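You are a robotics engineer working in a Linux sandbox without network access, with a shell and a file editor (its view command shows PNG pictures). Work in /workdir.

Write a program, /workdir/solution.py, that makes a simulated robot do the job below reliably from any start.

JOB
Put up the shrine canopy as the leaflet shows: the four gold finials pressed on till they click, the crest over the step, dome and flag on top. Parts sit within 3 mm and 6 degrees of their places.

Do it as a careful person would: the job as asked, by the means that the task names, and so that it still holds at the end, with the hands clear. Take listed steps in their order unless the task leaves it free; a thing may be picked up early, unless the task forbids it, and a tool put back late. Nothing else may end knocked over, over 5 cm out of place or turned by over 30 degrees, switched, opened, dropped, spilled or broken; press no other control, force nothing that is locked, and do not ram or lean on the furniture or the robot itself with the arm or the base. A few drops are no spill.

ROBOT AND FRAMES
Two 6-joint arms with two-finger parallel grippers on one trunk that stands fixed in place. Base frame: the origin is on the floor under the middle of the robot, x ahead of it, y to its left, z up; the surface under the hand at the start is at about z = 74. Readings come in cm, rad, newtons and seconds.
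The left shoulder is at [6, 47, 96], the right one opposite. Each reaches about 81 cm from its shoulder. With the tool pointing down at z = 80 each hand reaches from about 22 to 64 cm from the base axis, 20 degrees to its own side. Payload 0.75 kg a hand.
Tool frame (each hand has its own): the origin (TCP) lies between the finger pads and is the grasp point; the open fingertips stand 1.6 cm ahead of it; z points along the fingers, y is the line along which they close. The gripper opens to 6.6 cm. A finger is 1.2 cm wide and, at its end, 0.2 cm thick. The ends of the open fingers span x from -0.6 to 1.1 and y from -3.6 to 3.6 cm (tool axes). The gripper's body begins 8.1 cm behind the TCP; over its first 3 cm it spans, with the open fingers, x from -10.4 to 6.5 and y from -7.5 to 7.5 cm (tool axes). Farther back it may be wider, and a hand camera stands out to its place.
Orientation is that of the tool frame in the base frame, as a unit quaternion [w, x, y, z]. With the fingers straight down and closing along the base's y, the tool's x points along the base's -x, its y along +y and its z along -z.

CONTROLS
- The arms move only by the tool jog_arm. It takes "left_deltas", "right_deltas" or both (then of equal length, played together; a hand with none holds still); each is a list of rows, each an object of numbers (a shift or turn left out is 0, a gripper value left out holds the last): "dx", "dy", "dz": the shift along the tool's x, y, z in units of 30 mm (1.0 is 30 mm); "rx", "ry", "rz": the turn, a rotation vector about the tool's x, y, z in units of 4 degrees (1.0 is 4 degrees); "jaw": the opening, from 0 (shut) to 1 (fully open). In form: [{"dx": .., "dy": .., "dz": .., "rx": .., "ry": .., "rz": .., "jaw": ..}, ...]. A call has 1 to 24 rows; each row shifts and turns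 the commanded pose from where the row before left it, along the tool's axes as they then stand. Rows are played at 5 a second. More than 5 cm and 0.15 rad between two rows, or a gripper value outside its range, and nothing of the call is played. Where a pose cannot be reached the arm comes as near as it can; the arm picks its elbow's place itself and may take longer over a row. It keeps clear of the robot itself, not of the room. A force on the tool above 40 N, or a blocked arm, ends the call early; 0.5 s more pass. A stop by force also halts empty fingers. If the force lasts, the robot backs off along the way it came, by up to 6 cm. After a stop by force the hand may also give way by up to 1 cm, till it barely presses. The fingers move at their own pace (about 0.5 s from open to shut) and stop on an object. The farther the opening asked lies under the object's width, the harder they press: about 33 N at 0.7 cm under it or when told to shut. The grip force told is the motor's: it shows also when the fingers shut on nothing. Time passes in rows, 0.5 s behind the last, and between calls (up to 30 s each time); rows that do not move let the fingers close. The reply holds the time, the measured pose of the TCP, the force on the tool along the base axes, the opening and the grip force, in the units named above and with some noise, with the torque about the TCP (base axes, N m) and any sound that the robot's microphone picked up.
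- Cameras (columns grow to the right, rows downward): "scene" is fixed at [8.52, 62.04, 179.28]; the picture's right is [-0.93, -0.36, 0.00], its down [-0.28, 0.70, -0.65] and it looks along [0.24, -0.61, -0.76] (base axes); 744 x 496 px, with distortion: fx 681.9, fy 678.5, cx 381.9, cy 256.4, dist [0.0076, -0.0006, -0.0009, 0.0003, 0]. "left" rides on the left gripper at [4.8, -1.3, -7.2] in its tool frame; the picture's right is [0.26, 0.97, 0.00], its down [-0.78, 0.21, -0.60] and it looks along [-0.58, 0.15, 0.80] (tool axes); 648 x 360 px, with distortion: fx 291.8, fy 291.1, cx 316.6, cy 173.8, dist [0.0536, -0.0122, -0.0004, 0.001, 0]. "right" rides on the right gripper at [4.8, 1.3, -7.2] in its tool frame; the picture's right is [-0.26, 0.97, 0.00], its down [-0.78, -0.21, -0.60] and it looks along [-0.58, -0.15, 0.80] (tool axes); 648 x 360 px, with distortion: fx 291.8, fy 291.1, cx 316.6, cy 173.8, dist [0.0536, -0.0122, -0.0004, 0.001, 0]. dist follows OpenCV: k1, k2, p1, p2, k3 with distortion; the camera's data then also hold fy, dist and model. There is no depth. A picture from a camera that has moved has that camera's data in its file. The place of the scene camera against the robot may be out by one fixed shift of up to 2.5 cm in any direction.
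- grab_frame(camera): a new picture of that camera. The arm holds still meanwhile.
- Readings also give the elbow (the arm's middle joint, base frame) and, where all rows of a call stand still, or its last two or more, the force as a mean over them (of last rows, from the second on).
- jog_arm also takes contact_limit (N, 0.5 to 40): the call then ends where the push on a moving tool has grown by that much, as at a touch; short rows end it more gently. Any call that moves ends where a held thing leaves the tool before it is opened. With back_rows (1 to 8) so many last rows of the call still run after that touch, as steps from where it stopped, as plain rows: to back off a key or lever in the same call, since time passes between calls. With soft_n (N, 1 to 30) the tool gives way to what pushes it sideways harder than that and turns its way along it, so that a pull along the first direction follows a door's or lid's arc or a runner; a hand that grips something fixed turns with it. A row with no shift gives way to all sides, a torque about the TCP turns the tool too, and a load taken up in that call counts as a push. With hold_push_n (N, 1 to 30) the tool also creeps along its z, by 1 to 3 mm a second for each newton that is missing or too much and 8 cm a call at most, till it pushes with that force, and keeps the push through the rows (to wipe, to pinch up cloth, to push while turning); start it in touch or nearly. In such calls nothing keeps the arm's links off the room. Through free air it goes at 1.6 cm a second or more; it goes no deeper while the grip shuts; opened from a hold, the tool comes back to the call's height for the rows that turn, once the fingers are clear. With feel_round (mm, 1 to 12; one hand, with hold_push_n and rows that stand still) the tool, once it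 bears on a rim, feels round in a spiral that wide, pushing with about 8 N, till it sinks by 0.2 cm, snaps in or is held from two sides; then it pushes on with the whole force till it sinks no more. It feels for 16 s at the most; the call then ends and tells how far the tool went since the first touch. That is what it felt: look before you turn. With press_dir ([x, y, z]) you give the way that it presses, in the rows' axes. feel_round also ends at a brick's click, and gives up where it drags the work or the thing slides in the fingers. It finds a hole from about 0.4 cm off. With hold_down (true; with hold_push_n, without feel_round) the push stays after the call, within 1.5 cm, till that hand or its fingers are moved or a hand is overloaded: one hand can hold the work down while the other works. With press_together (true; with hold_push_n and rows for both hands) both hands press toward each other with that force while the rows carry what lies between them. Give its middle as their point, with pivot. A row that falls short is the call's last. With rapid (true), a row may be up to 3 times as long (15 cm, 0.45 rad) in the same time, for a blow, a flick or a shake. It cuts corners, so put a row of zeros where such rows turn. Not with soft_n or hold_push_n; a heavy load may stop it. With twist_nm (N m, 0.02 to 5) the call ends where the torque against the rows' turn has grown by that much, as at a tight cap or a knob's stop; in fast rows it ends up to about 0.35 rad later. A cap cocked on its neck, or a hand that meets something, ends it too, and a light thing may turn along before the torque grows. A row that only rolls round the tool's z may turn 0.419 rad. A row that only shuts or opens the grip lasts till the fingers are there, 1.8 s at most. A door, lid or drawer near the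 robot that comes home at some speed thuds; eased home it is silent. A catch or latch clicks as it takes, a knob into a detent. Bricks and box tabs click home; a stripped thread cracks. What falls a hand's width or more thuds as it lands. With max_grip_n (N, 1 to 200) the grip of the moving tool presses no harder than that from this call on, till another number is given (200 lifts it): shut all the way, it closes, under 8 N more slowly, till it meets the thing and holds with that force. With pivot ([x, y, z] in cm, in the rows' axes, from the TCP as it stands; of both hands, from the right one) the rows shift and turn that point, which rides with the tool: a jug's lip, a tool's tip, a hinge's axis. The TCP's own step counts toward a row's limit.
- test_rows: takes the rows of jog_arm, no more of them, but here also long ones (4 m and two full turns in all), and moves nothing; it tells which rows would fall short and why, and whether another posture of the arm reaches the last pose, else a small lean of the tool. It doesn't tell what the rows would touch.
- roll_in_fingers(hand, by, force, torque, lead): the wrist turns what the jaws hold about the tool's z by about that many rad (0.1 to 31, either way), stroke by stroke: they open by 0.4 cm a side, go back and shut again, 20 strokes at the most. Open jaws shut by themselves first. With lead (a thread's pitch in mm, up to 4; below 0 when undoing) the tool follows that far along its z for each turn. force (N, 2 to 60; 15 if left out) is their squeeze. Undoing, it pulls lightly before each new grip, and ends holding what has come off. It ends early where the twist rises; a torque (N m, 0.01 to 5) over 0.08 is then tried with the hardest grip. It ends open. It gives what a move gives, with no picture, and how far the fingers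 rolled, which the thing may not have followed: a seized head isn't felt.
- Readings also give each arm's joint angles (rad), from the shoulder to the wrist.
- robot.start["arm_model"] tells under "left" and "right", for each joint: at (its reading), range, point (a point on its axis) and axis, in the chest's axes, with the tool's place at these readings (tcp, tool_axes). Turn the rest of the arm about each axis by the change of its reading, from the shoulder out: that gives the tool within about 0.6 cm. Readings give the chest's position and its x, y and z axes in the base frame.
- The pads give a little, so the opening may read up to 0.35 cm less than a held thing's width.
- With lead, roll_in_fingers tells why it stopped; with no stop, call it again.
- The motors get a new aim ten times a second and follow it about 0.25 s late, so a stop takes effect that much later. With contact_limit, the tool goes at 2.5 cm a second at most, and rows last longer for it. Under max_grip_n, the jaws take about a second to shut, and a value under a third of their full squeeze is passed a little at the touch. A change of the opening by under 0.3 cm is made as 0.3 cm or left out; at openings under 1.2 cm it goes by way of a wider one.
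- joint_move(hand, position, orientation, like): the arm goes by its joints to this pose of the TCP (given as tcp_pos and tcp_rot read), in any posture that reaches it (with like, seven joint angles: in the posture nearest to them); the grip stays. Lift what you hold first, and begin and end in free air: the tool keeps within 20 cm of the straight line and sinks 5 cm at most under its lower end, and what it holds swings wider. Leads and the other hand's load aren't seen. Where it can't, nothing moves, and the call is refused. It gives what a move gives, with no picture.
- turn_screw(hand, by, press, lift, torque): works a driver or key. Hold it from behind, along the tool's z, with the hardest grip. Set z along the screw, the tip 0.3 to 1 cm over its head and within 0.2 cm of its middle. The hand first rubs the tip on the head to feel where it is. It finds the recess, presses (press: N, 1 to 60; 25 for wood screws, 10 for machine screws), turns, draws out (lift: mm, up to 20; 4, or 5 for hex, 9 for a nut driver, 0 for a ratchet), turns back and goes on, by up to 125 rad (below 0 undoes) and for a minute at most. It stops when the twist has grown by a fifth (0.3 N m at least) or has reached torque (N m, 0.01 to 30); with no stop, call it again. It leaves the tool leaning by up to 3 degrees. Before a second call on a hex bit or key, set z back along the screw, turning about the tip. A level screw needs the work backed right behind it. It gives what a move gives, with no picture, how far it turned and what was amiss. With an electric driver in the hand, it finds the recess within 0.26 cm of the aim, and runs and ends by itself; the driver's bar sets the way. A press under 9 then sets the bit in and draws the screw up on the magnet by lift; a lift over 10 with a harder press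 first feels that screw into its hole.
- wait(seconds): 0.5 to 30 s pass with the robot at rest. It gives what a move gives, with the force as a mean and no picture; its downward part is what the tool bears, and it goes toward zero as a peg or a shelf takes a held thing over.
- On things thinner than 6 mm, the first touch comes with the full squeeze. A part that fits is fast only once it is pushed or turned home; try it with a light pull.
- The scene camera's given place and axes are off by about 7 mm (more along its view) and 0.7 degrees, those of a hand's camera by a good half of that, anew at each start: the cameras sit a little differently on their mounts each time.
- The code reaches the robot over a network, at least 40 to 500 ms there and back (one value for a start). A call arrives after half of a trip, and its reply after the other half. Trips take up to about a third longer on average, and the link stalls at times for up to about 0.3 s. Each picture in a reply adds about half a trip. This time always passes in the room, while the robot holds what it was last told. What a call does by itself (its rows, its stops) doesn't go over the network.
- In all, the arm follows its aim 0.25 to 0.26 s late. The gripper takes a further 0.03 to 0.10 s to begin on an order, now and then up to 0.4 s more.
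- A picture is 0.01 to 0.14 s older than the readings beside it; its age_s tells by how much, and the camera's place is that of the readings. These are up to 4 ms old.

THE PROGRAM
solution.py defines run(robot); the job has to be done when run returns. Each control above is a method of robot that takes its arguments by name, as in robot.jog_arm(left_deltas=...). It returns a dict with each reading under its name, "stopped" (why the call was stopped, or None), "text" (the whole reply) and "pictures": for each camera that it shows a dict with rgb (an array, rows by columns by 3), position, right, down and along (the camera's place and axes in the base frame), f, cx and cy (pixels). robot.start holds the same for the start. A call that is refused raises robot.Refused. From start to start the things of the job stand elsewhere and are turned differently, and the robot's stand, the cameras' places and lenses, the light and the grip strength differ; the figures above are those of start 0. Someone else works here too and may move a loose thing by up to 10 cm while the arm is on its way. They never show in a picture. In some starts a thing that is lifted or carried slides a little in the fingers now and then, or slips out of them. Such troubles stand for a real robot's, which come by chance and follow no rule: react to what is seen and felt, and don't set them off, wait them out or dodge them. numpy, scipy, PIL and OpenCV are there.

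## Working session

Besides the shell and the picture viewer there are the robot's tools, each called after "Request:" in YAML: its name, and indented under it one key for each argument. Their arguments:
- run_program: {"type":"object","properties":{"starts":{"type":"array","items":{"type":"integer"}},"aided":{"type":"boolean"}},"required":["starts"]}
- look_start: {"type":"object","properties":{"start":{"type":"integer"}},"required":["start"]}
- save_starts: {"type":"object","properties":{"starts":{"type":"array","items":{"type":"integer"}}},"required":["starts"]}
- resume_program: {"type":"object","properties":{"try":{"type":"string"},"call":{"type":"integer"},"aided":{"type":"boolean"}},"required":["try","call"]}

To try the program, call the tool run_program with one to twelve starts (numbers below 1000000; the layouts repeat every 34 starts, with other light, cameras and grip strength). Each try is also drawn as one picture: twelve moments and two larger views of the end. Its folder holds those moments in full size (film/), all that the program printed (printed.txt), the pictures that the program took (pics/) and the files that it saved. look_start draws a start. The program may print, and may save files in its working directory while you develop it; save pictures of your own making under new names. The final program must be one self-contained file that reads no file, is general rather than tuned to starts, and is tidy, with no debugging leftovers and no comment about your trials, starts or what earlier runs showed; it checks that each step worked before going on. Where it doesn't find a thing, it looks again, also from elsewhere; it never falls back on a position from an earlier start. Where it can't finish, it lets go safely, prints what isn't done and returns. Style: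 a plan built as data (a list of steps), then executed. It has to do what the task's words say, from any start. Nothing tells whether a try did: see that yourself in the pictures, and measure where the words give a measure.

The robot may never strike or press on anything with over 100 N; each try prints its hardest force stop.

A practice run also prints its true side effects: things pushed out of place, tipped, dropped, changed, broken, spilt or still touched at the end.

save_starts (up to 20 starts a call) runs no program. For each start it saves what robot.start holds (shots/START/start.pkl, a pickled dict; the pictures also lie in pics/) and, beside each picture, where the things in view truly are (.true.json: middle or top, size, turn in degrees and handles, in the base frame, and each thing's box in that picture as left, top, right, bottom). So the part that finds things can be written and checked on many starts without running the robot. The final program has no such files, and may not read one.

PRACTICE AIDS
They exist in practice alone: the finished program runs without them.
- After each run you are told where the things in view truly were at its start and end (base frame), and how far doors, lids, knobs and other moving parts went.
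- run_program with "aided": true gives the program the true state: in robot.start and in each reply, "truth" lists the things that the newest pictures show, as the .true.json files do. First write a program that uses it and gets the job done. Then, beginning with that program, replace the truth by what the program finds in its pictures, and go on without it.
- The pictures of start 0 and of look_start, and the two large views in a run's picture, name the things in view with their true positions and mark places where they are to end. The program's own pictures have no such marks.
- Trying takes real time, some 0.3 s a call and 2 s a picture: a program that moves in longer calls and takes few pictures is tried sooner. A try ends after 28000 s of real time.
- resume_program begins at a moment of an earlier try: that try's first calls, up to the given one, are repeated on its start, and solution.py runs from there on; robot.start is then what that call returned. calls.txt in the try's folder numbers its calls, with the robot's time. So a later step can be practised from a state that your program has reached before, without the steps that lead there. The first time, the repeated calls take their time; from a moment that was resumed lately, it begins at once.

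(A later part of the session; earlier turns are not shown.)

```bash
cd /workdir && cat src/45_finding.py src/50_room.py src/60_rig.py
```

```text
# ---------------------------------------------------------------- finding things

# The colour by which a thing is first spotted, and the tilts (degrees) at which it can rest.
KEY_COLOUR = {"parts tray": WOOD, "roof tray": WOOD, "plinth": RED, "roof": RED, "screen": BLUE, "railing": WHITE,
              "crest": YELLOW, "pillar": GREEN, "finial": YELLOW, "dome": YELLOW, "flag": ORANGE}
TILTS = {"screen": (90, -90), "railing": (90, 0), "crest": (90, -90, 0), "pillar": (90, 0), "finial": (90, 0),
         "dome": (0, 123), "flag": (96, -96, 0)}


def resting_poses(name):
    """Ways to rest on a surface, with the key colour over the origin; and the height of that colour."""
    shape = SHAPES[name]
    for tilt in TILTS.get(name, (0,)):
        pose = turn(0, tilt * DEG)
        middle = apply(pose, shape.balls[shape.colours == KEY_COLOUR[name], :3])
        middle = middle[middle[:, 2] > middle[:, 2].mean() - 0.5].mean(0)
        lowest = apply(pose, shape.corners)[:, 2].min()
        step = 360 if name in TURNED and tilt == 0 else 20
        yield turn(2, np.arange(0, 360, step) * DEG) @ shift(-middle[0], -middle[1], -lowest) @ pose, middle[2] - lowest


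def seeds(world, view, thing, height):
    """Places on the table or a board with much of the thing's key colour that nothing else explains."""
    key, camera = KEY_COLOUR[thing.name], world.camera(view.hand)
    fit = np.maximum(view.colours[..., key], view.colours[..., YELLOW] * (key == ORANGE))
    cells = np.argwhere(fit > 0.5)
    cells = cells[RNG.permutation(len(cells))[:6000]]
    rays = view.lens.rays(2.0 * cells[:, ::-1] + 0.5)
    things = [t for t in world.things if not t.lost]
    depth, colour, owner = Scene(world.in_camera(view.hand, things)).cast(rays)
    rays = rays @ camera[:3, :3].T
    on_board = np.isin(owner, [k for k, t in enumerate(things) if t.name in BOARDS + ("roof",)])
    unexplained = (view.colours[cells[:, 0], cells[:, 1], colour] < 0.5) | (colour == WOOD) & (fit[tuple(cells.T)] > 0.9) & (key != WOOD)
    free = (owner < 0) | on_board & unexplained
    floor = np.where(on_board, camera[2, 3] + np.where(on_board, depth, 0) * rays[:, 2], TABLE)
    depth = (floor + height - camera[2, 3]) / np.minimum(rays[:, 2], -1e-3)
    points = np.c_[camera[:2, 3] + depth[:, None] * rays[:, :2], floor]
    low, high = (15, 80) if world.blind() else world.trays_x() + np.array([-25, 25])
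    points = points[free & (depth < 75) & (points[:, 0] > low) & (points[:, 0] < high) & (np.abs(points[:, 1]) < 90)][:700]
    apart = norm(points[:, None] - points, axis=2) / (0.8 * thing.shape.radius)
    left = np.ones(len(points), bool)
    for _ in range(4):
        if left.sum() < 5:
            return
        near = left & (apart[(np.exp(-apart ** 2) @ left * left).argmax()] < 1)
        left &= ~near
        yield np.r_[points[near, :2].mean(0), np.median(points[near, 2])]


def locate(world, view, thing):
    """Try to find a lost thing, with all that stands on it, in a picture that is already fitted."""
    family, back = world.family(thing), inv(world.camera(view.hand))
    members = [(t.shape, inv(thing.pose) @ world.pose(t)) for t in family]
    others = world.in_camera(view.hand, world.things)
    board, guesses = thing.name in BOARDS, []
    sigma = spread(0.25 * thing.shape.radius, 0.02 if board else 0.4, 0.05 if board else 5, 8)
    for poses, height in resting_poses(thing.name):
        for seed, rest in product(seeds(world, view, thing, height), poses):
            pose = shift(seed) @ rest
            placed = [(shape, back @ pose @ own) for shape, own in members]
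            edges = visible_edges(view.lens, placed + others, len(placed))
            if len(edges.owners) >= 20:
                pixels, normals, moves = edges.drawn(view.lens, placed)
                about = adjoint(inv(pose) @ shift(seed + (0, 0, height))) * sigma
                moves = moves @ np.array([adjoint(inv(own)) @ about for _, own in members])[edges.owners]
                some = slice(None, None, 1 + len(pixels) // 120)
                draw, score = view.search(pixels[some], normals[some], edges.sides[some], moves[some], 120)
                guesses.append((score * len(pixels) ** 0.5, pose @ from_twist(about @ draw)))
    before, best, most = world.snapshot(), None, 0
    for _, pose in sorted(guesses, key=lambda guess: -guess[0])[:4]:
        world.put(thing, pose, None, sigma + spread(1.0 * board, 0, 0, 0))
        seen = world.fit(view, world.snapshot(), [t for t in world.things if t not in family])
        matched, expected = world.tally(seen, thing)
        worth = matched - 1.2 * (expected - matched)
        if worth > max(most, 50 if board else 12):
            best, most = world.snapshot(), worth
        world.restore(before)
    if best:
        world.restore(best)
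    return most
# ---------------------------------------------------------------- free room and paths

def fill(piece, radius, across, deep, layers):
    """Balls along the faces of a four-sided piece, in layers given as shares of its height."""
    balls = []
    for share in layers:
        low, _, high, _ = piece.lower + share * (piece.upper - piece.lower)
        size = min(radius, 0.55 * (high - low)[:2].min() + 0.05)
        inset = np.minimum(0.85 * size, (high - low) / 2)
        balls += [[*(low + inset + (high - low - 2 * inset) * (x, y, 0)), size]
                  for x, y in product(np.linspace(0, 1, across), np.linspace(0, 1, deep))]
    return np.array(balls)


FINGER_BALLS = np.vstack([fill(FINGER[0], 1.4, 3, 1, (0.03, 0.14, 0.27, 0.44, 0.65, 0.9)), fill(FINGER[1], 1.4, 3, 1, (0.45,))])
PALM_BALLS = np.vstack([fill(piece, *grid) for piece, grid in zip(PALM.pieces, (
    (0.7, 4, 7, (0.24, 0.76)), (1.5, 3, 2, (0.25, 0.75)), (2.5, 2, 2, (0.1, 0.35, 0.6, 0.85)), (1.4, 2, 2, (0.5,))))])
ARM_BALLS = np.array([(0, 0, -z, 3.4) for z in range(2, 32, 5)], float)


def carried(balls, pose):
    centres = apply(pose, balls[:, :3])
    return np.concatenate([centres, np.broadcast_to(balls[:, 3:], centres.shape[:-1] + (1,))], -1)


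def hand_balls(gap):
    finger = FINGER_BALLS + (0, gap / 2, 0, 0)
    return np.vstack([finger, finger * (1, -1, 1, 1), PALM_BALLS])


def shape_balls(shape):
    cells = np.round(shape.points / max(1.0, shape.radius / 6)).astype(int)
    points = shape.points[np.unique(cells, axis=0, return_index=True)[1]]
    return np.c_[points, np.full(len(points), 0.3)]


def solve(hand, tools, near=None):
    """Joint angles for tool poses, and how awkward they are (infinite if out of reach)."""
    options, costs = [], []
    for flip in (False, True):
        joints, reach = inverse(hand, tools, flip)
        spare = np.minimum(joints - JOINT_LOW, JOINT_HIGH - joints).min(-1)
        cost = (0.25 * joints[..., 3] ** 2 + 6 * np.maximum(0, 0.5 - np.abs(joints[..., 4])) + 0.05 * joints[..., 5] ** 2
                + 0.05 * np.maximum(0, 7 - reach) ** 2 + 5 * np.maximum(0, 0.25 - spare))
        if near is not None:
            cost = np.abs(joints - near).sum(-1)
        options.append(joints)
        costs.append(np.where((reach > (0.9 if near is None else 0.2)) & (spare > (0.07 if near is None else 0)), cost, np.inf))
    return np.where((costs[0] <= costs[1])[..., None], *options), np.minimum(*costs)


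class Room:
    """The free room for one arm, with what it holds, among the table and some shapes."""

    def __init__(self, hand, placed, gap, load=()):
        self.hand, self.scene = hand, Scene(placed, hulls=True)
        self.balls = np.vstack([hand_balls(gap)] + [carried(shape_balls(shape), pose) for shape, pose in load])

    def at(self, joints, limit=2.5):
        frames = links(self.hand, joints)
        balls = np.concatenate([carried(self.balls, frames[-1]), carried(ARM_BALLS, frames[3])], -2)
        return np.minimum(self.scene.room(balls, limit), (balls[..., 2] - balls[..., 3]).min(-1) - TABLE + 0.25)

    def passes(self, start, goal, margin, ends):
        """Whether the joint-linear move keeps a margin; it may be less close to tight ends."""
        count = int(np.abs(goal - start) @ (45, 45, 35, 15, 22, 10) / 1.6) + 2
        joints = start + np.linspace(0, 1, count)[:, None] * (goal - start)
        need = np.full(count, margin)
        for end, room in ends:
            need = np.minimum(need, room - 0.15 + 0.15 * np.abs(joints - end) @ (15, 15, 12, 5, 7, 3))
        return all((self.at(joints[part]) >= need[part]).all() for part in (slice(2, None, 5), slice(None)) if len(joints[part]))

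    def path(self, start, goal):
        """Postures, up to the goal, between which joint-linear moves are free."""
        ends = list(zip((start, goal), self.at(np.array([start, goal]))))
        lifts = shift([(0, 0, 5), (0, 0, 10), (0, 0, 16)])
        nearby = []
        for end in (start, goal):
            tool = forward(self.hand, end)
            inward = shift(unit(SHOULDER[self.hand] - tool[:3, 3]) * (7, 7, 0))
            tools = np.concatenate([lifts @ tool, lifts @ inward @ tool, lifts @ tool @ shift(0, 0, -7)])
            joints, apart = solve(self.hand, tools, end)
            nearby.append(joints[apart < 2.5])
        share = RNG.uniform(0, 1, (40, 1))
        middle = start + share * (goal - start) + RNG.normal((0, -0.4, -0.1, 0, 0, 0), (0.3, 0.3, 0.3, 0.3, 0.4, 0.5), (40, 6))
        vias = np.clip(np.vstack(nearby + [middle]), JOINT_LOW + 0.05, JOINT_HIGH - 0.05)
        nodes = np.vstack([start, goal, vias[self.at(vias) > 1.2]])
        for margin in (1.8, 0.8):
            lengths = np.abs(nodes[:, None] - nodes) @ (3, 3, 2, 1, 1, 0.5) + 0.5
            free = set()
            for _ in range(150):
                distance, before = dijkstra(np.where(np.isfinite(lengths), lengths, 0), indices=1, return_predecessors=True)
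                if np.isinf(distance[0]):
                    break
                route = [0]
                while route[-1] != 1:
                    route.append(before[route[-1]])
                for a, b in zip(route, route[1:]):
                    if (a, b) not in free and not self.passes(nodes[a], nodes[b], margin, ends):
                        lengths[a, b] = lengths[b, a] = np.inf
                        break
                    free.add((a, b))
                else:
                    return nodes[route[1:]]
        raise NoWay(f"no free way for the {self.hand} arm")


# ---------------------------------------------------------------- moving the arms

DOWN = np.diag([-1.0, 1.0, -1.0, 1.0])
HOME = {hand: inverse(hand, shift(SHOULDER[hand] + (20, 0, 12)) @ DOWN)[0] for hand in HANDS}
BASES = [(Shape(box(-16, 9, -11, 11, -24, -13, ROBOT, "blank") + box(-6, 6, -6, 6, -13, 6, ROBOT, "blank")),
          shift(SHOULDER[hand])) for hand in HANDS] + [(Shape(box(0, 16.5, -47, 47, TABLE, 89.5, ROBOT, "blank")), np.eye(4))]
MASSES = ((1, 0.55 * UPPER_ARM, 0.8), (2, (0, 0, 12), 0.35), (3, (0, 0, -5), 0.45), (5, (0, 0, 8), 0.8))
FULL_GAP = 6.6


def friction_band(hand, joints):
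    """Middle and half width of the band, beyond its aim, in which each joint comes to rest."""
    frames, torque = links(hand, joints), np.zeros(6)
    for link, centre, mass in MASSES:
        point = apply(frames[link], [centre])[0]
        for k in range(link + 1):
            torque[k] += np.cross(point - frames[k][:3, 3], (0, 0, -0.0981 * mass)) @ frames[k][:3, JOINT_AXES[k]]
    torque *= MIRROR[hand]
    middle = np.array([0, 2.5, 0, 0, 0, 0]) + torque * (0, 2.9, 1.5, 10, 9, 0)
    half = np.array([2.1, 8.6, 6.0, 2.5, 3.5, 2.0]) + np.abs(torque) * (0, 1.5, 0, 0, 0, 0)
    return middle / 1000, half / 1000


def rows_between(start, goal):
    """Rows for jog_arm, none of them longer than one of its units."""
    units = np.repeat([3.0, 4 * DEG], 3)
    count = int(norm(to_twist(inv(start) @ goal) / units)) + 1
    poses = [between(start, goal, k / count) for k in range(count + 1)]
    return [dict(zip(("dx", "dy", "dz", "rx", "ry", "rz"), (to_twist(inv(a) @ b) / units).tolist()))
            for a, b in zip(poses, poses[1:])]


class Rig:
    """The robot's controls, in terms of true poses in the model."""

    def __init__(self, robot):
        self.robot, self.world = robot, World(robot.start)
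        self.aim, self.reply = dict(self.world.joints), robot.start
        self.backdrop, self.sights, self.snaps = shift(52, 0, TABLE), [], 0

    def call(self, control, **arguments):
        try:
            reply = getattr(self.robot, control)(**arguments)
        except self.robot.Refused as refusal:
            raise NoWay(f"{control} was refused: {refusal}") from None
        self.world.read(reply)
        self.reply = reply
        self.snaps += "snap" in str(reply.get("heard"))
        if reply["stopped"] or "out of reach" in reply["text"]:
            self.aim = dict(self.world.joints)
            raise Trouble(reply["stopped"] or "an arm fell short of its aim")

    def posture(self, hand):
        return self.world.joints[hand] + self.world.errors[hand][0]

    def held(self, hand):
        return next((thing for thing in self.world.things if thing.parent == hand), None)

    def obstacles(self, without):
        """All that is in the way but the arms and some things."""
        world = self.world
        return (world.placed([t for t in world.things if t not in without]) + BASES + [(BACKDROP, self.backdrop)]
                + [(UNKNOWN, np.eye(4))] * world.blind())

    def room(self, hand):
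        world, back = self.world, inv(self.world.tool(hand))
        load = [(shape, back @ pose) for shape, pose in world.placed(world.family(hand))]
        return Room(hand, self.obstacles(world.family(hand)) + world.robot_shapes(OTHER[hand]), world.gap[hand], load)

    def aims(self, hand, postures):
        """Aims that lead through true postures, each after one that takes up the joints' slack."""
        aims, before, aim = [], self.world.joints[hand], self.aim[hand]
        for joints in np.asarray(postures) - self.world.errors[hand][0]:
            middle, half = friction_band(hand, joints)
            way = np.clip((joints - before) / 0.004, -1, 1)
            lead = way * half - middle + (1 - np.abs(way)) * np.clip(aim - before + middle, -half, half)
            aims.append((before + lead, joints + lead))
            before, aim = joints, joints + lead
        return aims

    def swing(self, hand, aim):
        tool = forward(hand, aim)
        self.call("joint_move", hand=hand, position=tool[:3, 3].tolist(), like=np.insert(aim, 2, 0).tolist(),
                  orientation=np.roll(Rotation.from_matrix(tool[:3, :3]).as_quat(), 1).tolist())
        self.aim[hand] = aim

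    def travel(self, hand, goal):
        """Go to a posture on a free path."""
        for posture in self.room(hand).path(self.posture(hand), goal):
            start = self.posture(hand)
            tools = forward(hand, np.array([start, (start + posture) / 2, posture]))[:, :3, 3]
            bulge = tools[1] - (tools[0] + tools[2]) / 2
            parts = 1 + int(max(norm(bulge) / 9, -bulge[2] / 2.5))
            for part in range(1, parts + 1):
                self.swing(hand, self.aims(hand, [start + (posture - start) * part / parts])[0][1])
        self.rest()

    def park(self, hand):
        if np.abs(self.posture(hand) - HOME[hand]).max() > 0.15:
            self.travel(hand, HOME[hand])

    def rest(self):
        self.call("wait", seconds=0.5)

    def play(self, hand, aims, pause=1):
        """Jog through aims, and let the arm come to rest."""
        tools = forward(hand, np.array([self.aim[hand], *aims]))
        rows = [row for a, b in zip(tools, tools[1:]) for row in rows_between(a, b)] + [{}] * pause
        for first in range(0, len(rows), 24):
            self.call("jog_arm", **{f"{hand}_deltas": rows[first:first + 24]})
        self.aim[hand] = aims[-1]

    def relax(self, hand):
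        """Take all push off the tool, and leave it where it is."""
        joints = self.world.joints[hand]
        self.play(hand, [joints - friction_band(hand, joints)[0]])

    def glide(self, hand, goal, step=1.0, pivot=(0, 0, 0)):
        """Take the tool straight to a pose nearby; a turn is about a point in its frame."""
        now, lever = self.world.tool(hand), shift(pivot)
        twist = to_twist(inv(now @ lever) @ goal @ lever)
        count = int(max(norm(twist[:3]), norm(twist[3:]) * 20) / step) + 1
        model = inv(now) @ forward(hand, self.posture(hand))
        postures = [self.posture(hand)]
        for share in np.arange(1, count + 1) / count:
            joints, apart = solve(hand, now @ lever @ from_twist(share * twist) @ inv(lever) @ model, postures[-1])
            if apart > 1.2:
                raise Trouble(f"the {hand} arm cannot follow a straight line there")
            postures.append(joints)
        pairs = self.aims(hand, postures[1:])
        self.play(hand, [pairs[0][0]] + [aim for _, aim in pairs])

    def nudge(self, hand, step, pause=1):
        """Shift the aim without turning it, which disturbs the arm least."""
        count = int(norm(step) / 0.4) + 1
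        tools = shift(np.outer(np.arange(1, count + 1) / count, step)) @ forward(hand, self.aim[hand])
        aims, apart = solve(hand, tools, self.aim[hand])
        if apart.max() > 1.2:
            raise Trouble(f"the {hand} arm cannot reach on")
        self.play(hand, aims, pause)

    def jaws(self, hand, gap):
        self.call("jog_arm", **{f"{hand}_deltas": [{"jaw": float(np.clip(gap / FULL_GAP, 0, 1))}, {}]})

    def picture(self, hand):
        world = self.world
        picture = self.robot.grab_frame(camera=hand)["pictures"][hand]
        tool = camera_pose(picture) @ inv(world.lens[hand].mount)
        world.joints[hand] = world.refine(hand, world.joints[hand], tool)
        return View(hand, world.lens[hand], picture["rgb"])

    def look(self, *hands):
        self.sights = [self.world.update(self.picture(hand)) for hand in hands]

    def shows(self, thing):
        """Whether the last look bears out the thing's pose; None if it doesn't tell."""
        matched, expected = np.sum([self.world.tally(seen, thing) for seen in self.sights], 0)
        if expected < 14 or 0.3 <= matched / expected <= 0.45:
            return None
        return bool(matched > 0.45 * expected)

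    def insist(self, *things):
        for thing in things:
            if self.shows(thing) is False:
                raise Astray(thing)
```

```bash
cd /workdir && cat src/65_scout.py src/70_grasps.py
```

```text
# ---------------------------------------------------------------- looking round

class Scout(Rig):
    """Brings the cameras to where they are needed, and finds what is lost."""

    def __init__(self, robot):
        super().__init__(robot)
        self.visited, self.surveyed = {hand: [self.posture(hand)] for hand in HANDS}, False

    def viewpoints(self, hand, target, distances, steepness=-1.0):
        """Free postures that show a point from different sides, and how awkward each is."""
        mount = self.world.mount(hand)
        turns = np.array([turn(2, way * DEG) @ turn(1, -tilt * DEG) @ DOWN @ turn(2, roll * DEG) for way, tilt, roll
                          in product(range(0, 360, 20), range(0, 106, 15), (-90, -45, 0, 45, 90, 160, 200))])
        tools = np.concatenate([shift(target) @ turns @ shift(-apply(mount, [(0, -0.15 * d, d)])[0]) for d in distances])
        sight = (tools @ mount)[:, :3, 3] - target
        joints, cost = solve(hand, tools)
        cost += 0.15 * np.abs(joints - self.posture(hand)).sum(1) + np.where(unit(sight)[:, 2] > steepness, 0, np.inf)
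        order = np.argsort(cost)[:min(400, np.isfinite(cost).sum())]
        if len(order):
            order = order[self.room(hand).at(joints[order]) > 2.0]
        cells = np.c_[heading(sight) // 0.7, unit(sight)[:, 2] // 0.3, norm(sight, axis=1) // 7][order]
        best = order[np.sort(np.unique(cells, axis=0, return_index=True)[1])]
        return joints[best], cost[best]

    def go_to_best(self, hand, postures, costs):
        for k in np.argsort(costs)[:3]:
            with suppress(NoWay):
                if norm(postures[k] - self.posture(hand)) > 0.01:
                    self.travel(hand, postures[k])
                return

    def watch(self, hand, thing, other, point=(0, 0, 0), stay=0.0):
        """Bring a camera to where it tells most about a point of a thing against another frame."""
        world = self.world
        target = apply(world.pose(thing), [(np.array(point) + thing.shape.middle) / 2])[0]
        postures, costs = self.viewpoints(hand, target, (16, 23, 32, 45))
        postures, costs = np.vstack([self.posture(hand), postures[:24]]), np.r_[stay, costs[:24] + 1]
        kept = world.snapshot()
        world.loosen(thing, spread(0.2, 0.2, 2, 2))
        weights = (1, 1, 0.5, 3, 3, 0 if thing.name in TURNED else 4)
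        doubts = [norm(world.foresee(hand, joints, thing, other, point) * weights) for joints in postures]
        world.restore(kept)
        self.go_to_best(hand, postures, np.log(doubts) + 0.06 * costs)

    def scan(self, hand, target, distance):
        """Look down on a point from a posture unlike the former ones, and seek there what is lost."""
        world = self.world
        self.park(OTHER[hand])
        postures, costs = self.viewpoints(hand, np.r_[target, TABLE], (distance, 1.25 * distance), 0.6)
        novelty = norm(postures[:, None] - self.visited[hand], axis=2).min(1)
        self.go_to_best(hand, postures, 0.5 * costs - np.minimum(novelty, 1.2))
        self.visited[hand].append(self.posture(hand))
        view = self.picture(hand)
        self.sights = [world.update(view)]
        for thing in world.things:
            if thing.parent is None and thing.lost and (thing.name in BOARDS or not world.blind()):
                locate(world, view, thing)

    def nearest_hand(self, point):
        free = [hand for hand in HANDS if not self.held(hand)]
        return min(free, key=lambda hand: norm(SHOULDER[hand][:2] - point[:2]))

    def confirm(self, thing):
        """Look at a thing from other sides; tell whether it is where the model has it."""
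        hand, votes = self.nearest_hand(self.world.pose(thing)[:, 3]), []
        self.park(OTHER[hand])
        while len(votes) < 4 and votes.count(True) < 2 and votes.count(False) < 2:
            self.watch(hand, thing, hand, stay=np.inf)
            self.look(hand)
            votes.append(self.shows(thing))
        log('   confirm', thing.name, votes)
        return votes.count(True) >= max(1, votes.count(False))

    def find(self, thing):
        """Make sure of a thing; if need be search the table for it, first where it was last."""
        world, misses = self.world, 0
        while thing.lost or not self.confirm(thing):
            if not thing.lost:
                near = thing.last_seen
                world.lose(thing)
                thing.last_seen = near if misses else thing.last_seen
            middle = 46 if world.blind() else world.trays_x()
            targets = [np.array([middle + x, y]) for x in (-12, 10) for y in (-20, -45, 5, -65, 30)]
            if thing.last_seen is not None:
                targets = [thing.last_seen] * 3 + sorted(targets, key=lambda target: norm(target - thing.last_seen))
            if misses >= 2 * len(targets):
                raise Trouble(f"the {thing.name} is nowhere to be seen")
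            target, misses = targets[misses % len(targets)], misses + 1
            self.scan(self.nearest_hand(target), target, 30)

    def survey(self):
        """Find all things; the views from many postures also tell the errors of the arms."""
        world = self.world
        if self.surveyed:
            return
        for hand in HANDS:
            self.park(hand)
        for hand, y in (("left", 25), ("left", 0), ("right", -20), ("right", -45)):
            self.scan(hand, (46, y), 42)
        for name in BOARDS:
            if world.named(name).lost:
                self.find(world.named(name))
        self.backdrop = shift(world.trays_x() + 17, 0, TABLE)
        for hand, tray in zip(HANDS[::-1], BOARDS[1::-1]):
            for name in (tray, "plinth") * 3:
                self.scan(hand, world.named(name).pose[:2, 3] - RNG.uniform((0, -5), (12, 5)), 28)
                if self.shows(world.named(name)) is False:
                    self.find(world.named(name))
        for name in ("flag", "dome"):
            self.find(world.named(name))
            self.backdrop[0, 3] = max(self.backdrop[0, 3], world.named(name).pose[0, 3] + 8)
        self.surveyed = True


# ---------------------------------------------------------------- grasps

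ROUND, FACES = range(0, 360, 15), (0, 180)
# Two widths leave little room for the fingers: the wall between a slot and the plinth's edge, and the flag's collar.
WALL, COLLAR = 1.76, 1.3
# Point between the pads, its lead over the TCP, width, sides, leans from the part's axis, cost.
GRASP_FAMILIES = {
    "plinth": [((x, y, PLINTH_TOP - 0.35), 1.35, WALL, sides, range(0, 41, 10), 0)
               for x, y, sides in ((0, 7.12, FACES), (-8.62, 0, (90, 270)), (8.62, 0, (90, 270)))],
    "screen": [((0, 0, 8.3), 0, 0.6, FACES, range(0, 46, 15), 0)]
    + [((sign * x, 0, z), lead, 0.6, (side,), leans, cost) for side, sign in ((0, -1), (180, 1)) for x, z, lead, leans, cost
       in ((3.4, 7.6, 0, range(15, 91, 15), 0.3), (4.9, 7.6, 0.5, range(45, 91, 15), 1.2), (3.8, 4, 0, range(45, 121, 15), 0.6))],
    "railing": [((0, 0, 2.6), 0.3, 0.6, FACES, range(0, 61, 15), 0)]
    + [((x, 0, 3.25), 1.1, 0.6, FACES, (0, 8, 16), 1.0) for x in (-3, -1.5, 0, 1.5, 3)]
    + [((x, 0, 2.6), 0.3, 0.6, (side,), range(0, 106, 15), 0.6) for side, x in ((0, -2.8), (180, 2.8))],
    "crest": [((0, 0, 1.9), 0.4, 0.6, FACES, range(0, 61, 15), 0)]
    + [((x, 0, 1.2), 0.8, 0.6, (side,), range(30, 121, 15), 1.0) for side, x in ((0, -2.5), (180, 2.5))],
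    "pillar": [((0, 0, 11.8), 0, 2.2, ROUND, range(0, 91, 15), 0.6), ((0, 0, 6.9), 0, 1.7, ROUND, range(45, 121, 15), 0),
               ((0, 0, 0.6), 0.3, 2.2, ROUND, range(90, 151, 30), 1.5)],
    "roof": [((0, 0, 2.6), 0.9, 5.2, ROUND, range(0, 46, 15), 0)],
    "finial": [((0, 0, 1.35), 0.7, 2.1, ROUND, range(0, 121, 15), 0)],
    "dome": [((0, 0, 4.75), 1.25, 1.8, ROUND, range(0, 31, 15), 0), ((0, 0, 1.6), 0.4, 5.4, ROUND, range(0, 166, 15), 6.0),
             ((0, 0, -0.65), 1.2, 1.6, ROUND, range(105, 181, 15), 0)],
    "flag": [((0, 0, 0.65), 1.15, COLLAR, ROUND, range(0, 136, 15), 0), ((0, 0, 4.4), 0.5, 0.5, FACES, range(0, 91, 15), 1.0),
             ((0, 0, 0.35), 1.4, COLLAR, ROUND, (45, 55, 65, 75), 0.8), ((0, 0, 0.65), 1.3, COLLAR, ROUND, (80, 90, 100), 0.8),
             ((0, 0, 0.95), 1.4, COLLAR, ROUND, (105, 115, 125, 135), 0.8)],
}
SYMMETRY = {name: turn(2, np.array(ROUND if name in TURNED else FACES if name == "railing" else (0,)) * DEG)
            for name in GRASP_FAMILIES}
# How deep each part goes into its seat.
DEPTH = {"plinth": 0, "screen": 1.4, "railing": 1.4, "pillar": 1.4, "roof": 2.0,
         "finial": 1.0, "crest": 1.0, "dome": 1.2, "flag": 1.4}
BACK_OFF, HAND_OVER = 5.0, 5.0


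def opening(width):
    return min(FULL_GAP, width + {WALL: 0.5, COLLAR: 0.8}.get(width, 1.5))


@dataclass
class Grasps:
    """Poses of the tool in a part's frame; those of one kind differ by a symmetry of the part."""
    tools: np.ndarray
    widths: np.ndarray
    costs: np.ndarray
    kinds: np.ndarray

    def best_of_kind(self, costs):
        best = np.full(self.kinds.max() + 1, np.inf)
        np.minimum.at(best, self.kinds, costs)
        return best[self.kinds]


@cache
def grasps_of(name):
    found, kinds, part = [], {}, Scene([(SHAPES[name], np.eye(4))], hulls=True)
    for point, lead, width, sides, leans, cost in GRASP_FAMILIES[name]:
        for side, lean, roll in product(sides, leans, FACES):
            if lean == 0 and roll:
                continue
            tool = shift(point) @ turn(2, side * DEG) @ turn(1, -lean * DEG) @ DOWN @ turn(2, roll * DEG) @ shift(0, 0, -lead)
            balls = carried(hand_balls(opening(width)), tool @ shift(0, 0, [0, -1.5, -3]))
            if width == WALL or part.room(balls).min() > 0.1:
                kind = (point[0] * (-1 if side else 1), point[2], lean, roll) if len(SYMMETRY[name]) > 1 else len(found)
                found.append((tool, width, cost, kinds.setdefault(kind, len(kinds))))
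    return Grasps(*map(np.array, zip(*found)))


def access(hand, name, pose, tools, widths, obstacles):
    """How awkward it is to take a part from a pose, or to leave it there, with each grasp."""
    at = pose @ tools
    joints, cost = solve(hand, at)
    others = [solve(hand, near, joints) for near in (at @ shift(0, 0, -BACK_OFF), shift(0, 0, DEPTH[name] + 2) @ at)]
    for posture, apart in others:
        cost += np.where((apart < 1.1) & (posture[:, 4] * joints[:, 4] > 0.03), 0, np.inf)
    cost += 1.2 * lean_of(at @ DOWN) ** 2
    for width in np.unique(widths):
        mine = np.nonzero((widths == width) & np.isfinite(cost))[0]
        room = Room(hand, obstacles, opening(width))
        for postures, ample in ((joints, 1.0), (others[0][0], 1.5), (others[1][0], 1.2), ((joints + others[0][0]) / 2, 1.2)):
            if len(mine):
                lack = np.maximum(0, ample - room.at(postures[mine], 1.5))
                cost[mine] += np.where(lack < 1.12, 1.2 * lack ** 2 + 25 * np.maximum(0, lack - 0.9), np.inf)
                mine = mine[lack < 1.12]
    return cost


def leanings(part):
    """How a part may be leant as it is taken, and what that costs: a plate has play in its slot."""
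    leans = (0, 4.5, -4.5) if part.name in ("screen", "railing") and part.parent is not None else (0,)
    return [(shift(0, 0, -0.7) @ turn(0, lean * DEG) @ shift(0, 0, 0.7), abs(lean) / 3) for lean in leans]


def clash(name, tool, width):
    """For each grasp, how much it is in the way of another hand that holds the part."""
    grasps, half = grasps_of(name), opening(width) / 2
    angle = np.arccos(np.clip(grasps.tools[:, :3, 2] @ tool[:3, 2], -1, 1))
    cost = np.where(angle > 50 * DEG, 0.5 * np.maximum(0, 2.2 - angle) ** 2, np.inf)
    hand = [(FINGERS[0], shift(0, half, 0)), (FINGERS[1], shift(0, -half, 0)), (PALM, np.eye(4)),
            (FINGERS[0], shift(0, width / 2, 0)), (FINGERS[1], shift(0, -width / 2, 0))]
    scene = Scene([(shape, tool @ pose) for shape, pose in hand])
    for other in np.unique(grasps.widths):
        mine = np.nonzero((grasps.widths == other) & np.isfinite(cost))[0]
        if len(mine):
            balls = np.vstack([hand_balls(opening(other)), hand_balls(other)[:len(FINGER_BALLS) * 2]])
            free = scene.room(carried(balls + np.outer(np.clip(-0.1 * balls[:, 2], 0, 0.8), (0, 0, 0, 1)), grasps.tools[mine]))
            cost[mine] += np.where(free > 0.6, np.maximum(0, 2.2 - free) ** 2, np.inf)
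    return cost


@cache
def clash_of(name, index):
    grasps = grasps_of(name)
    return grasps.best_of_kind(clash(name, grasps.tools[index], grasps.widths[index]))


def with_hand_over(name, values):
    """What it costs to seat a part from each grasp if it may pass to the other hand once more."""
    grasps, better = grasps_of(name), dict(values)
    for hand in HANDS:
        theirs = values[OTHER[hand]]
        firsts = np.unique(grasps.kinds, return_index=True)[1]
        for index in firsts[theirs[firsts] < 2 * HAND_OVER + theirs.min()]:
            better[hand] = np.minimum(better[hand], theirs[index] + HAND_OVER + clash_of(name, index))
    return better
```

```bash
cd /workdir && cat src/80_handling.py src/85_seating.py
```

```text
# ---------------------------------------------------------------- handling the parts

GRIPPED = np.array([0.15, 0.08, 0.15, 1.2 * DEG, 2.5 * DEG, 1.2 * DEG])
SLIPPED = np.array([0.1, 0.015, 0.1, 0.3 * DEG, 1.5 * DEG, 0.3 * DEG])
BUMPED = spread(0.06, 0.002, 0.01, 0.3)
EMPTY = 0.15


@dataclass
class Place:
    """A seat on a base, and the turns of a part under which it fits there."""
    base: Thing
    seat: np.ndarray
    turns: np.ndarray


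class Handler(Scout):
    """Takes parts, passes them from hand to hand, and draws boards over the table."""

    def __init__(self, robot):
        super().__init__(robot)
        self.width = dict.fromkeys(HANDS, 0.0)

    def taking_costs(self, hand, part, pose, more=()):
        grasps = grasps_of(part.name)
        return access(hand, part.name, pose, grasps.tools, grasps.widths, self.obstacles([part]) + list(more))

    def routes(self, part, place):
        """For each hand and grasp, what it costs to get from there to a place, with two hand-overs at most."""
        grasps, goal = grasps_of(part.name), self.world.pose(place.base) @ place.seat
        turns = place.turns if len(place.turns) > len(SYMMETRY[part.name]) else place.turns[:1]
        direct = {hand: grasps.costs + grasps.best_of_kind(
            np.min([self.taking_costs(hand, part, goal @ spin) for spin in turns], 0)) for hand in HANDS}
        return with_hand_over(part.name, with_hand_over(part.name, direct))

    def choose(self, parts, routes):
        """The least cost of taking one of some parts on a route, and the hand, part, leaning and grasp for it."""
        takes = []
        for part, hand in product(parts, HANDS):
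            for lean, extra in leanings(part):
                costs = extra + self.taking_costs(hand, part, self.world.pose(part) @ lean) + routes[hand]
                takes.append((costs.min(), hand, part, lean, costs.argmin()))
        return min(takes, key=lambda take: take[0])

    def route_cost(self, part, pose, routes, shrine):
        """The least cost of taking a part from a pose on the table once the shrine stands."""
        return min((self.taking_costs(hand, part, pose, [(SHRINE, shrine)]) + routes[hand]).min() for hand in HANDS)

    def reach_for(self, hand, part, grasp, width):
        """Bring the open fingers round a part, guided by their own camera."""
        world, planned = self.world, self.world.pose(part) @ grasp
        joints, cost = solve(hand, planned)
        joints, apart = solve(hand, planned @ shift(0, 0, -BACK_OFF), joints)
        if np.isinf(cost + apart):
            raise NoWay(f"the {part.name} is out of reach")
        self.jaws(hand, opening(width))
        self.travel(hand, joints)
        for back in (2.0, 0):
            self.look(hand)
            if norm((world.pose(part) @ grasp - planned)[:3, 3]) > 1.5:
                raise Trouble(f"the {part.name} has moved")
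            if back:
                self.insist(part)
            self.glide(hand, world.pose(part) @ grasp @ shift(0, 0, -back))
            for _ in range(2):
                miss = (world.pose(part) @ grasp @ shift(0, 0, -back) - world.tool(hand))[:3, 3]
                if norm(miss - back / 2 * (miss @ planned[:3, 2]) * planned[:3, 2]) > 0.13:
                    self.nudge(hand, miss)

    def grip(self, hand, part, grasp, width):
        """Shut the fingers; they centre the part and turn it to lie flat between them."""
        world = self.world
        self.jaws(hand, 0)
        self.width[hand] = world.gap[hand]
        if not max(0.05, width - 0.55) < world.gap[hand] < width + 0.35:
            self.jaws(hand, opening(width))
            raise Astray(part)
        off = to_twist(inv(world.tool(hand)) @ world.pose(part) @ grasp)
        return from_twist(off * (1, 0, 1, 0, 1, 0)) @ inv(grasp)

    def pick(self, hand, part, lean, index):
        world, grasps = self.world, grasps_of(part.name)
        grasp, width, base = grasps.tools[index], grasps.widths[index], part.parent
        self.park(OTHER[hand])
        self.reach_for(hand, part, lean @ grasp, width)
        world.put(part, self.grip(hand, part, lean @ grasp, width) @ lean, hand, GRIPPED)
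        self.glide(hand, shift(0, 0, DEPTH[part.name] + 2) @ world.tool(hand), step=0.6)
        if base is not None:
            world.loosen(base.root, 2 * BUMPED)
        self.look(hand)

    def let_go(self, hand):
        self.jaws(hand, opening(self.width[hand] + 0.1))

    def back_off(self, hand):
        self.glide(hand, self.world.tool(hand) @ shift(0, 0, -BACK_OFF))

    def get_clear(self, hand):
        """Take a hand out of a tight spot: straight up with a part, backwards without."""
        part, gap = self.held(hand), self.world.gap[hand]
        if not part and gap > EMPTY and self.reply[f"{hand}_finger_force"] > 4:
            self.jaws(hand, opening(gap))
        if self.room(hand).at(self.posture(hand)) < 1.0:
            with suppress(Trouble):
                if part:
                    self.glide(hand, shift(0, 0, DEPTH[part.name] + 2) @ self.world.tool(hand), step=0.6)
                else:
                    self.back_off(hand)

    def set_down(self, hand, routes, way):
        """Lay a held part where it is off the plinth's way and, given routes, can be taken on one."""
        world, part = self.world, self.held(hand)
        rests = np.concatenate([turn(2, RNG.uniform(0, 7, 1500)) @ poses[0] for poses, _ in resting_poses(part.name)])
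        left, right = (world.named(name).pose[1, 3] for name in BOARDS[:2])
        spots = RNG.uniform((-17, right - 25, 0), (12, left + 25, 0), (len(rests), 3)) + (world.trays_x(), 0, TABLE + 0.2)
        obstacles, poses = self.obstacles(world.family(part)), shift(spots) @ rests
        taken = Scene(obstacles + [(SHRINE, pose) for pose in way], hulls=True)
        poses = poses[taken.room(carried(shape_balls(part.shape), poses)) > 2.5]
        tools = poses @ inv(part.pose)
        costs = access(hand, part.name, np.eye(4), tools, np.full(len(tools), self.width[hand] + 0.1), obstacles)
        log('   spots', len(poses), np.isfinite(costs).sum(), np.sort(costs)[:40:8])
        spots = np.nonzero(costs < costs.min(initial=np.inf) + 4)[0][:30]
        costs = [costs[k] + (self.route_cost(part, poses[k], routes, way[-1]) if routes else 0) for k in spots]
        log('   spot costs', np.sort(costs)[::4])
        if not np.isfinite(costs).any():
            raise NoWay(f"there is no spot to lay the {part.name} on")
        tool = tools[spots[np.argmin(costs)]]
        self.park(OTHER[hand])
        self.travel(hand, solve(hand, shift(0, 0, 3) @ tool, solve(hand, tool)[0])[0])
        self.look(hand)
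        self.glide(hand, tool)
        self.let_go(hand)
        world.put(part, world.pose(part), None, spread(0.7, 0.3, 8, 8))
        self.back_off(hand)
        self.find(part)

    def meeting(self, giver, part, grasp):
        """A posture of the giving arm in which the other can come for the part in a grasp."""
        taker, count, front = OTHER[giver], 4000, self.world.trays_x() - 12
        poses = shift(RNG.uniform((front, -20, 88), (front + 16, 20, 112), (count, 3)))
        poses[:, :3, :3] = Rotation.random(count, RNG).as_matrix()
        cost, postures = 0.06 * (poses[:, 2, 3] - 88), {}
        for hand, tool in ((giver, inv(part.pose)), (taker, grasp)):
            joints, awkward = solve(hand, poses @ tool)
            back, apart = solve(hand, poses @ tool @ shift(0, 0, -BACK_OFF), joints)
            cost += awkward + np.where((apart < 0.8) & (back[:, 4] * joints[:, 4] > 0.05), 0, np.inf)
            postures[hand] = np.stack([joints, back], 1)
        cost += 0.1 * np.abs(postures[giver][:, 0] - self.posture(giver)).sum(1)
        rooms = {giver: Room(giver, self.obstacles([part]), self.width[giver], [(part.shape, part.pose)]),
                 taker: Room(taker, self.obstacles([part]), FULL_GAP)}
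        for k in np.argsort(cost)[:min(60, np.isfinite(cost).sum())]:
            arm = Room(taker, [(ARM, links(giver, postures[giver][k, 0])[3])], FULL_GAP)
            if all(rooms[h].at(postures[h][k], 4).min() > 3 for h in HANDS) and arm.at(postures[taker][k]).min() > 2:
                return postures[giver][k, 0]
        return None

    def hand_over(self, giver, part, routes, limit):
        """Pass a part to the other hand if a route from there costs less than a limit; tell whether it did."""
        world, grasps, taker = self.world, grasps_of(part.name), OTHER[giver]
        costs = HAND_OVER + routes[taker] + clash(part.name, inv(part.pose), self.width[giver] + 0.1)
        for index in np.argsort(costs)[:min(12, (costs < limit).sum())]:
            grasp, width = grasps.tools[index], grasps.widths[index]
            posture = self.meeting(giver, part, grasp)
            if posture is not None:
                break
        else:
            return False
        self.park(taker)
        self.travel(giver, posture)
        world.loosen(part, SLIPPED)
        self.look(giver)
        self.watch(taker, part, taker, grasp[:3, 3])
        self.look(taker)
        self.reach_for(taker, part, grasp, width)
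        world.put(part, self.grip(taker, part, grasp, width), taker, GRIPPED)
        self.let_go(giver)
        self.back_off(giver)
        self.look(giver, taker)
        return True

    def handle_for(self, board, goal, handles):
        """The handle, hand and grasp to draw a board with, and how far towards a pose they take it."""
        world = self.world
        for share in (1, 0.6, 0.3):
            end, takes = between(board.pose, goal, share), []
            for handle, hand in product(handles, HANDS):
                grasps, there = grasps_of(handle.name), end @ inv(board.pose) @ world.pose(handle)
                costs = self.taking_costs(hand, handle, world.pose(handle)) + access(
                    hand, handle.name, there, grasps.tools, grasps.widths, self.obstacles(world.family(board)))
                takes.append((costs.min(), handle, hand, costs.argmin(), end))
            cost, *best = min(takes, key=lambda take: take[0])
            if cost < 9:
                return best
        raise NoWay(f"the {board.name} cannot be drawn")

    def draw(self, board, goal, handles):
        """Draw a board over the table towards a pose, holding it by itself or by a part on it."""
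        world = self.world
        handle, hand, index, end = self.handle_for(board, goal, handles)
        grasp, width = grasps_of(handle.name).tools[index], grasps_of(handle.name).widths[index]
        self.park(OTHER[hand])
        self.watch(OTHER[hand], board, None)
        self.reach_for(hand, handle, grasp, width)
        self.grip(hand, handle, grasp, width)
        hold, height = inv(board.pose) @ world.tool(hand), world.tool(hand)[2, 3]
        try:
            for _ in range(int(apart_by(board.pose, end) / 2.5) + 2):
                left = apart_by(board.pose, end)
                if left < 0.8:
                    break
                pose = between(board.pose, end, min(1 + 0.4 / left, 3.5 / left))
                tool = pose @ hold
                tool[2, 3] = height + 0.1
                self.glide(hand, tool, step=0.6)
                board.pose = pose
                world.loosen(board, spread(0.4, 0.05, 0.5, 3))
                self.look(hand, OTHER[hand])
                log('   drawn', to_twist(inv(pose) @ board.pose) * (1, 1, 1, 57, 57, 57), to_twist(inv(board.pose @ hold) @ world.tool(hand)) * (1, 1, 1, 57, 57, 57), world.gap[hand], seen(self, board))
                self.insist(board)
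                if world.gap[hand] < self.width[hand] - 0.5:
                    raise Trouble(f"the {board.name} slipped from the fingers")
            self.relax(hand)
            self.jaws(hand, opening(width))
        finally:
            level = shift(*board.pose[:2, 3], TABLE) @ turn(2, heading(board.pose[:, 0]))
            world.put(board, level, None, spread(0.3, 0.03, 0.1, 1.5))
        self.back_off(hand)
        self.look(hand, OTHER[hand])


# ---------------------------------------------------------------- seating a part

# Half the length of a plate's tab, and the tilt at which its first corner goes in.
TABS = {"screen": (5.0, 5 * DEG), "railing": (3.2, 7 * DEG), "crest": (2.0, 9 * DEG)}


class Seating:
    """Brings a held part's tip into its hole, under both cameras, and lowers it."""

    def __init__(self, rig, hand, part, base, seat):
        self.rig, self.world, self.hand, self.part, self.base, self.seat = rig, rig.world, hand, part, base, seat
        self.depth, self.snaps_before = DEPTH[part.name], rig.snaps
        toward_hand = 1 if inv(part.pose)[0, 3] > 0 else -1
        for side in (toward_hand, -toward_hand):
            half, self.tilt = side * np.array(TABS.get(part.name, (0, 0)))
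            self.tip, self.mouth, self.outward = np.array([half, 0, -self.depth]), seat @ shift(half, 0, 0), np.sign(half)
            self.feet = [(x, y, -self.depth) for x, y in (CORNERS if part.name == "roof" else ((half, 0), (-half, 0)))]
            joints, _ = solve(hand, self.tool_for((0, 0, -self.depth), 0))
            self.above, apart = solve(hand, self.tool_for((0, 0, 2.0), self.tilt), joints)
            if apart < 1.5:
                return
        raise NoWay(f"the place of the {part.name} is out of reach")

    def tool_for(self, place, tilt):
        """The tool's pose with the tip at a place against the mouth of the hole."""
        tip = self.world.pose(self.base) @ self.mouth @ shift(place) @ turn(1, tilt)
        return tip @ shift(-self.tip) @ inv(self.part.pose)

    def now(self, points):
        return apply(inv(self.world.pose(self.base) @ self.mouth) @ self.world.pose(self.part), points)

    def tip_now(self):
        return self.now([self.tip])[0]

    def still_to_go(self):
        return self.now(self.feet)[:, 2].max() + self.depth

    def glide(self, place, tilt, step=1.0):
        self.rig.glide(self.hand, self.tool_for(place, tilt), step, apply(self.part.pose, [self.tip])[0])

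    def nudge(self, step, pause=1):
        self.rig.nudge(self.hand, (self.world.pose(self.base) @ self.seat)[:3, :3] @ step, pause)

    def measure(self, touched=True):
        if touched:
            self.world.loosen(self.part, SLIPPED)
            self.world.loosen(self.base.root, BUMPED)
        self.rig.look(self.hand, OTHER[self.hand])
        log('   tip', self.tip_now(), 'rot', np.degrees(to_twist(inv(self.world.pose(self.base) @ self.seat) @ self.world.pose(self.part))[3:]), self.rig.reply[self.hand + '_contact_force'], seen(self.rig, self.part), seen(self.rig, self.base))
        self.rig.insist(self.base, self.part)
        return self.tip_now()

    def approach(self):
        rig, hand = self.rig, self.hand
        rig.park(OTHER[hand])
        rig.travel(hand, self.above)
        self.world.loosen(self.part, SLIPPED)
        rig.look(hand)
        rig.watch(OTHER[hand], self.part, self.base, self.tip)
        self.measure(False)
        if np.isinf(rig.seating_turn(hand, self.part, Place(self.base, self.seat, np.eye(4)[None]))[1]):
            raise Trouble(f"the {self.part.name} has shifted in the fingers")

    def enter(self):
        """Lower the tip over the hole, steering as it goes; tell whether it went in."""
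        over, across = np.array([-0.35 * self.outward, 0, 0]), (0.3 if self.outward else 1, 1, 0)
        inside = -0.12 if self.part.name == "finial" else -0.3
        self.glide(over + (0, 0, 1.1), self.tilt)
        self.measure(False)
        for height in (0.65, 0.45, 0.35):
            miss = over - self.tip_now()
            if norm(miss * across) > 0.06 or miss[2] < -0.9:
                self.nudge(np.minimum(miss + (0, 0, height), (9, 9, 0)))
        for attempt in range(3):
            self.nudge(over - self.tip_now() - (0, 0, 0.5))
            tip = self.measure()
            if tip[2] < inside:
                return True
            if norm((tip - over) * across) > 0.16 and tip[2] < 0.15 or attempt and tip[2] < 0.15:
                return False
        return False

    def level(self):
        """Slide a tab's corner to the end of its slot, then lower the other corner."""
        for _ in range(3):
            tip = self.tip_now()
            if tip[0] * self.outward > -0.05:
                break
            self.nudge((0.1 * self.outward - tip[0], 0, 0))
            self.measure()
        self.glide((0.12 * self.outward, 0, max(-0.6, self.tip_now()[2])), 0, 0.25)
        self.measure()

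    def lower(self):
        self.glide((0, 0, -self.depth - 0.05), 0, 0.4)
        for _ in range(4):
            tip = self.measure()
            if tip[2] + self.depth < 0.12:
                break
            self.nudge(-tip - (0, 0, self.depth + 0.2))
        if self.still_to_go() > 0.6:
            raise Trouble(f"the {self.part.name} sticks")

    def snapped(self):
        return self.rig.snaps > self.snaps_before

    def push(self):
        """Push straight down, harder step by step, until a snap is heard or the force is high."""
        rig = self.rig
        with suppress(Trouble):
            for _ in range(20):
                force = rig.reply[f"{self.hand}_contact_force"]
                log('      press', tail(rig.reply), self.tip_now(), force, true_finial(rig, self.part))
                if self.snapped() or force[2] > 28 or norm(force) > 35 or self.still_to_go() < -0.5:
                    break
                self.nudge(self.tip_now() * (-1, -1, 0) - (0, 0, 0.45), pause=4)
        rig.relax(self.hand)

    def press(self):
        """Press a finial home. If it gives no snap, grip its knob and press again on its shoulder."""
        self.push()
        if not self.snapped():
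            self.rig.let_go(self.hand)
            self.part.pose = self.part.pose @ shift(0, 0, -1.9)
            self.glide((0, 0, 0.2 - self.depth), 0)
            self.rig.jaws(self.hand, 0)
            self.push()

    def run(self):
        self.approach()
        for _ in range(6):
            if self.enter():
                if self.outward:
                    self.level()
                return self.press() if self.part.name == "finial" else self.lower()
            self.rig.glide(self.hand, shift(0, 0, 2.2) @ self.world.tool(self.hand))
        raise Trouble(f"the {self.part.name} does not go in")
```

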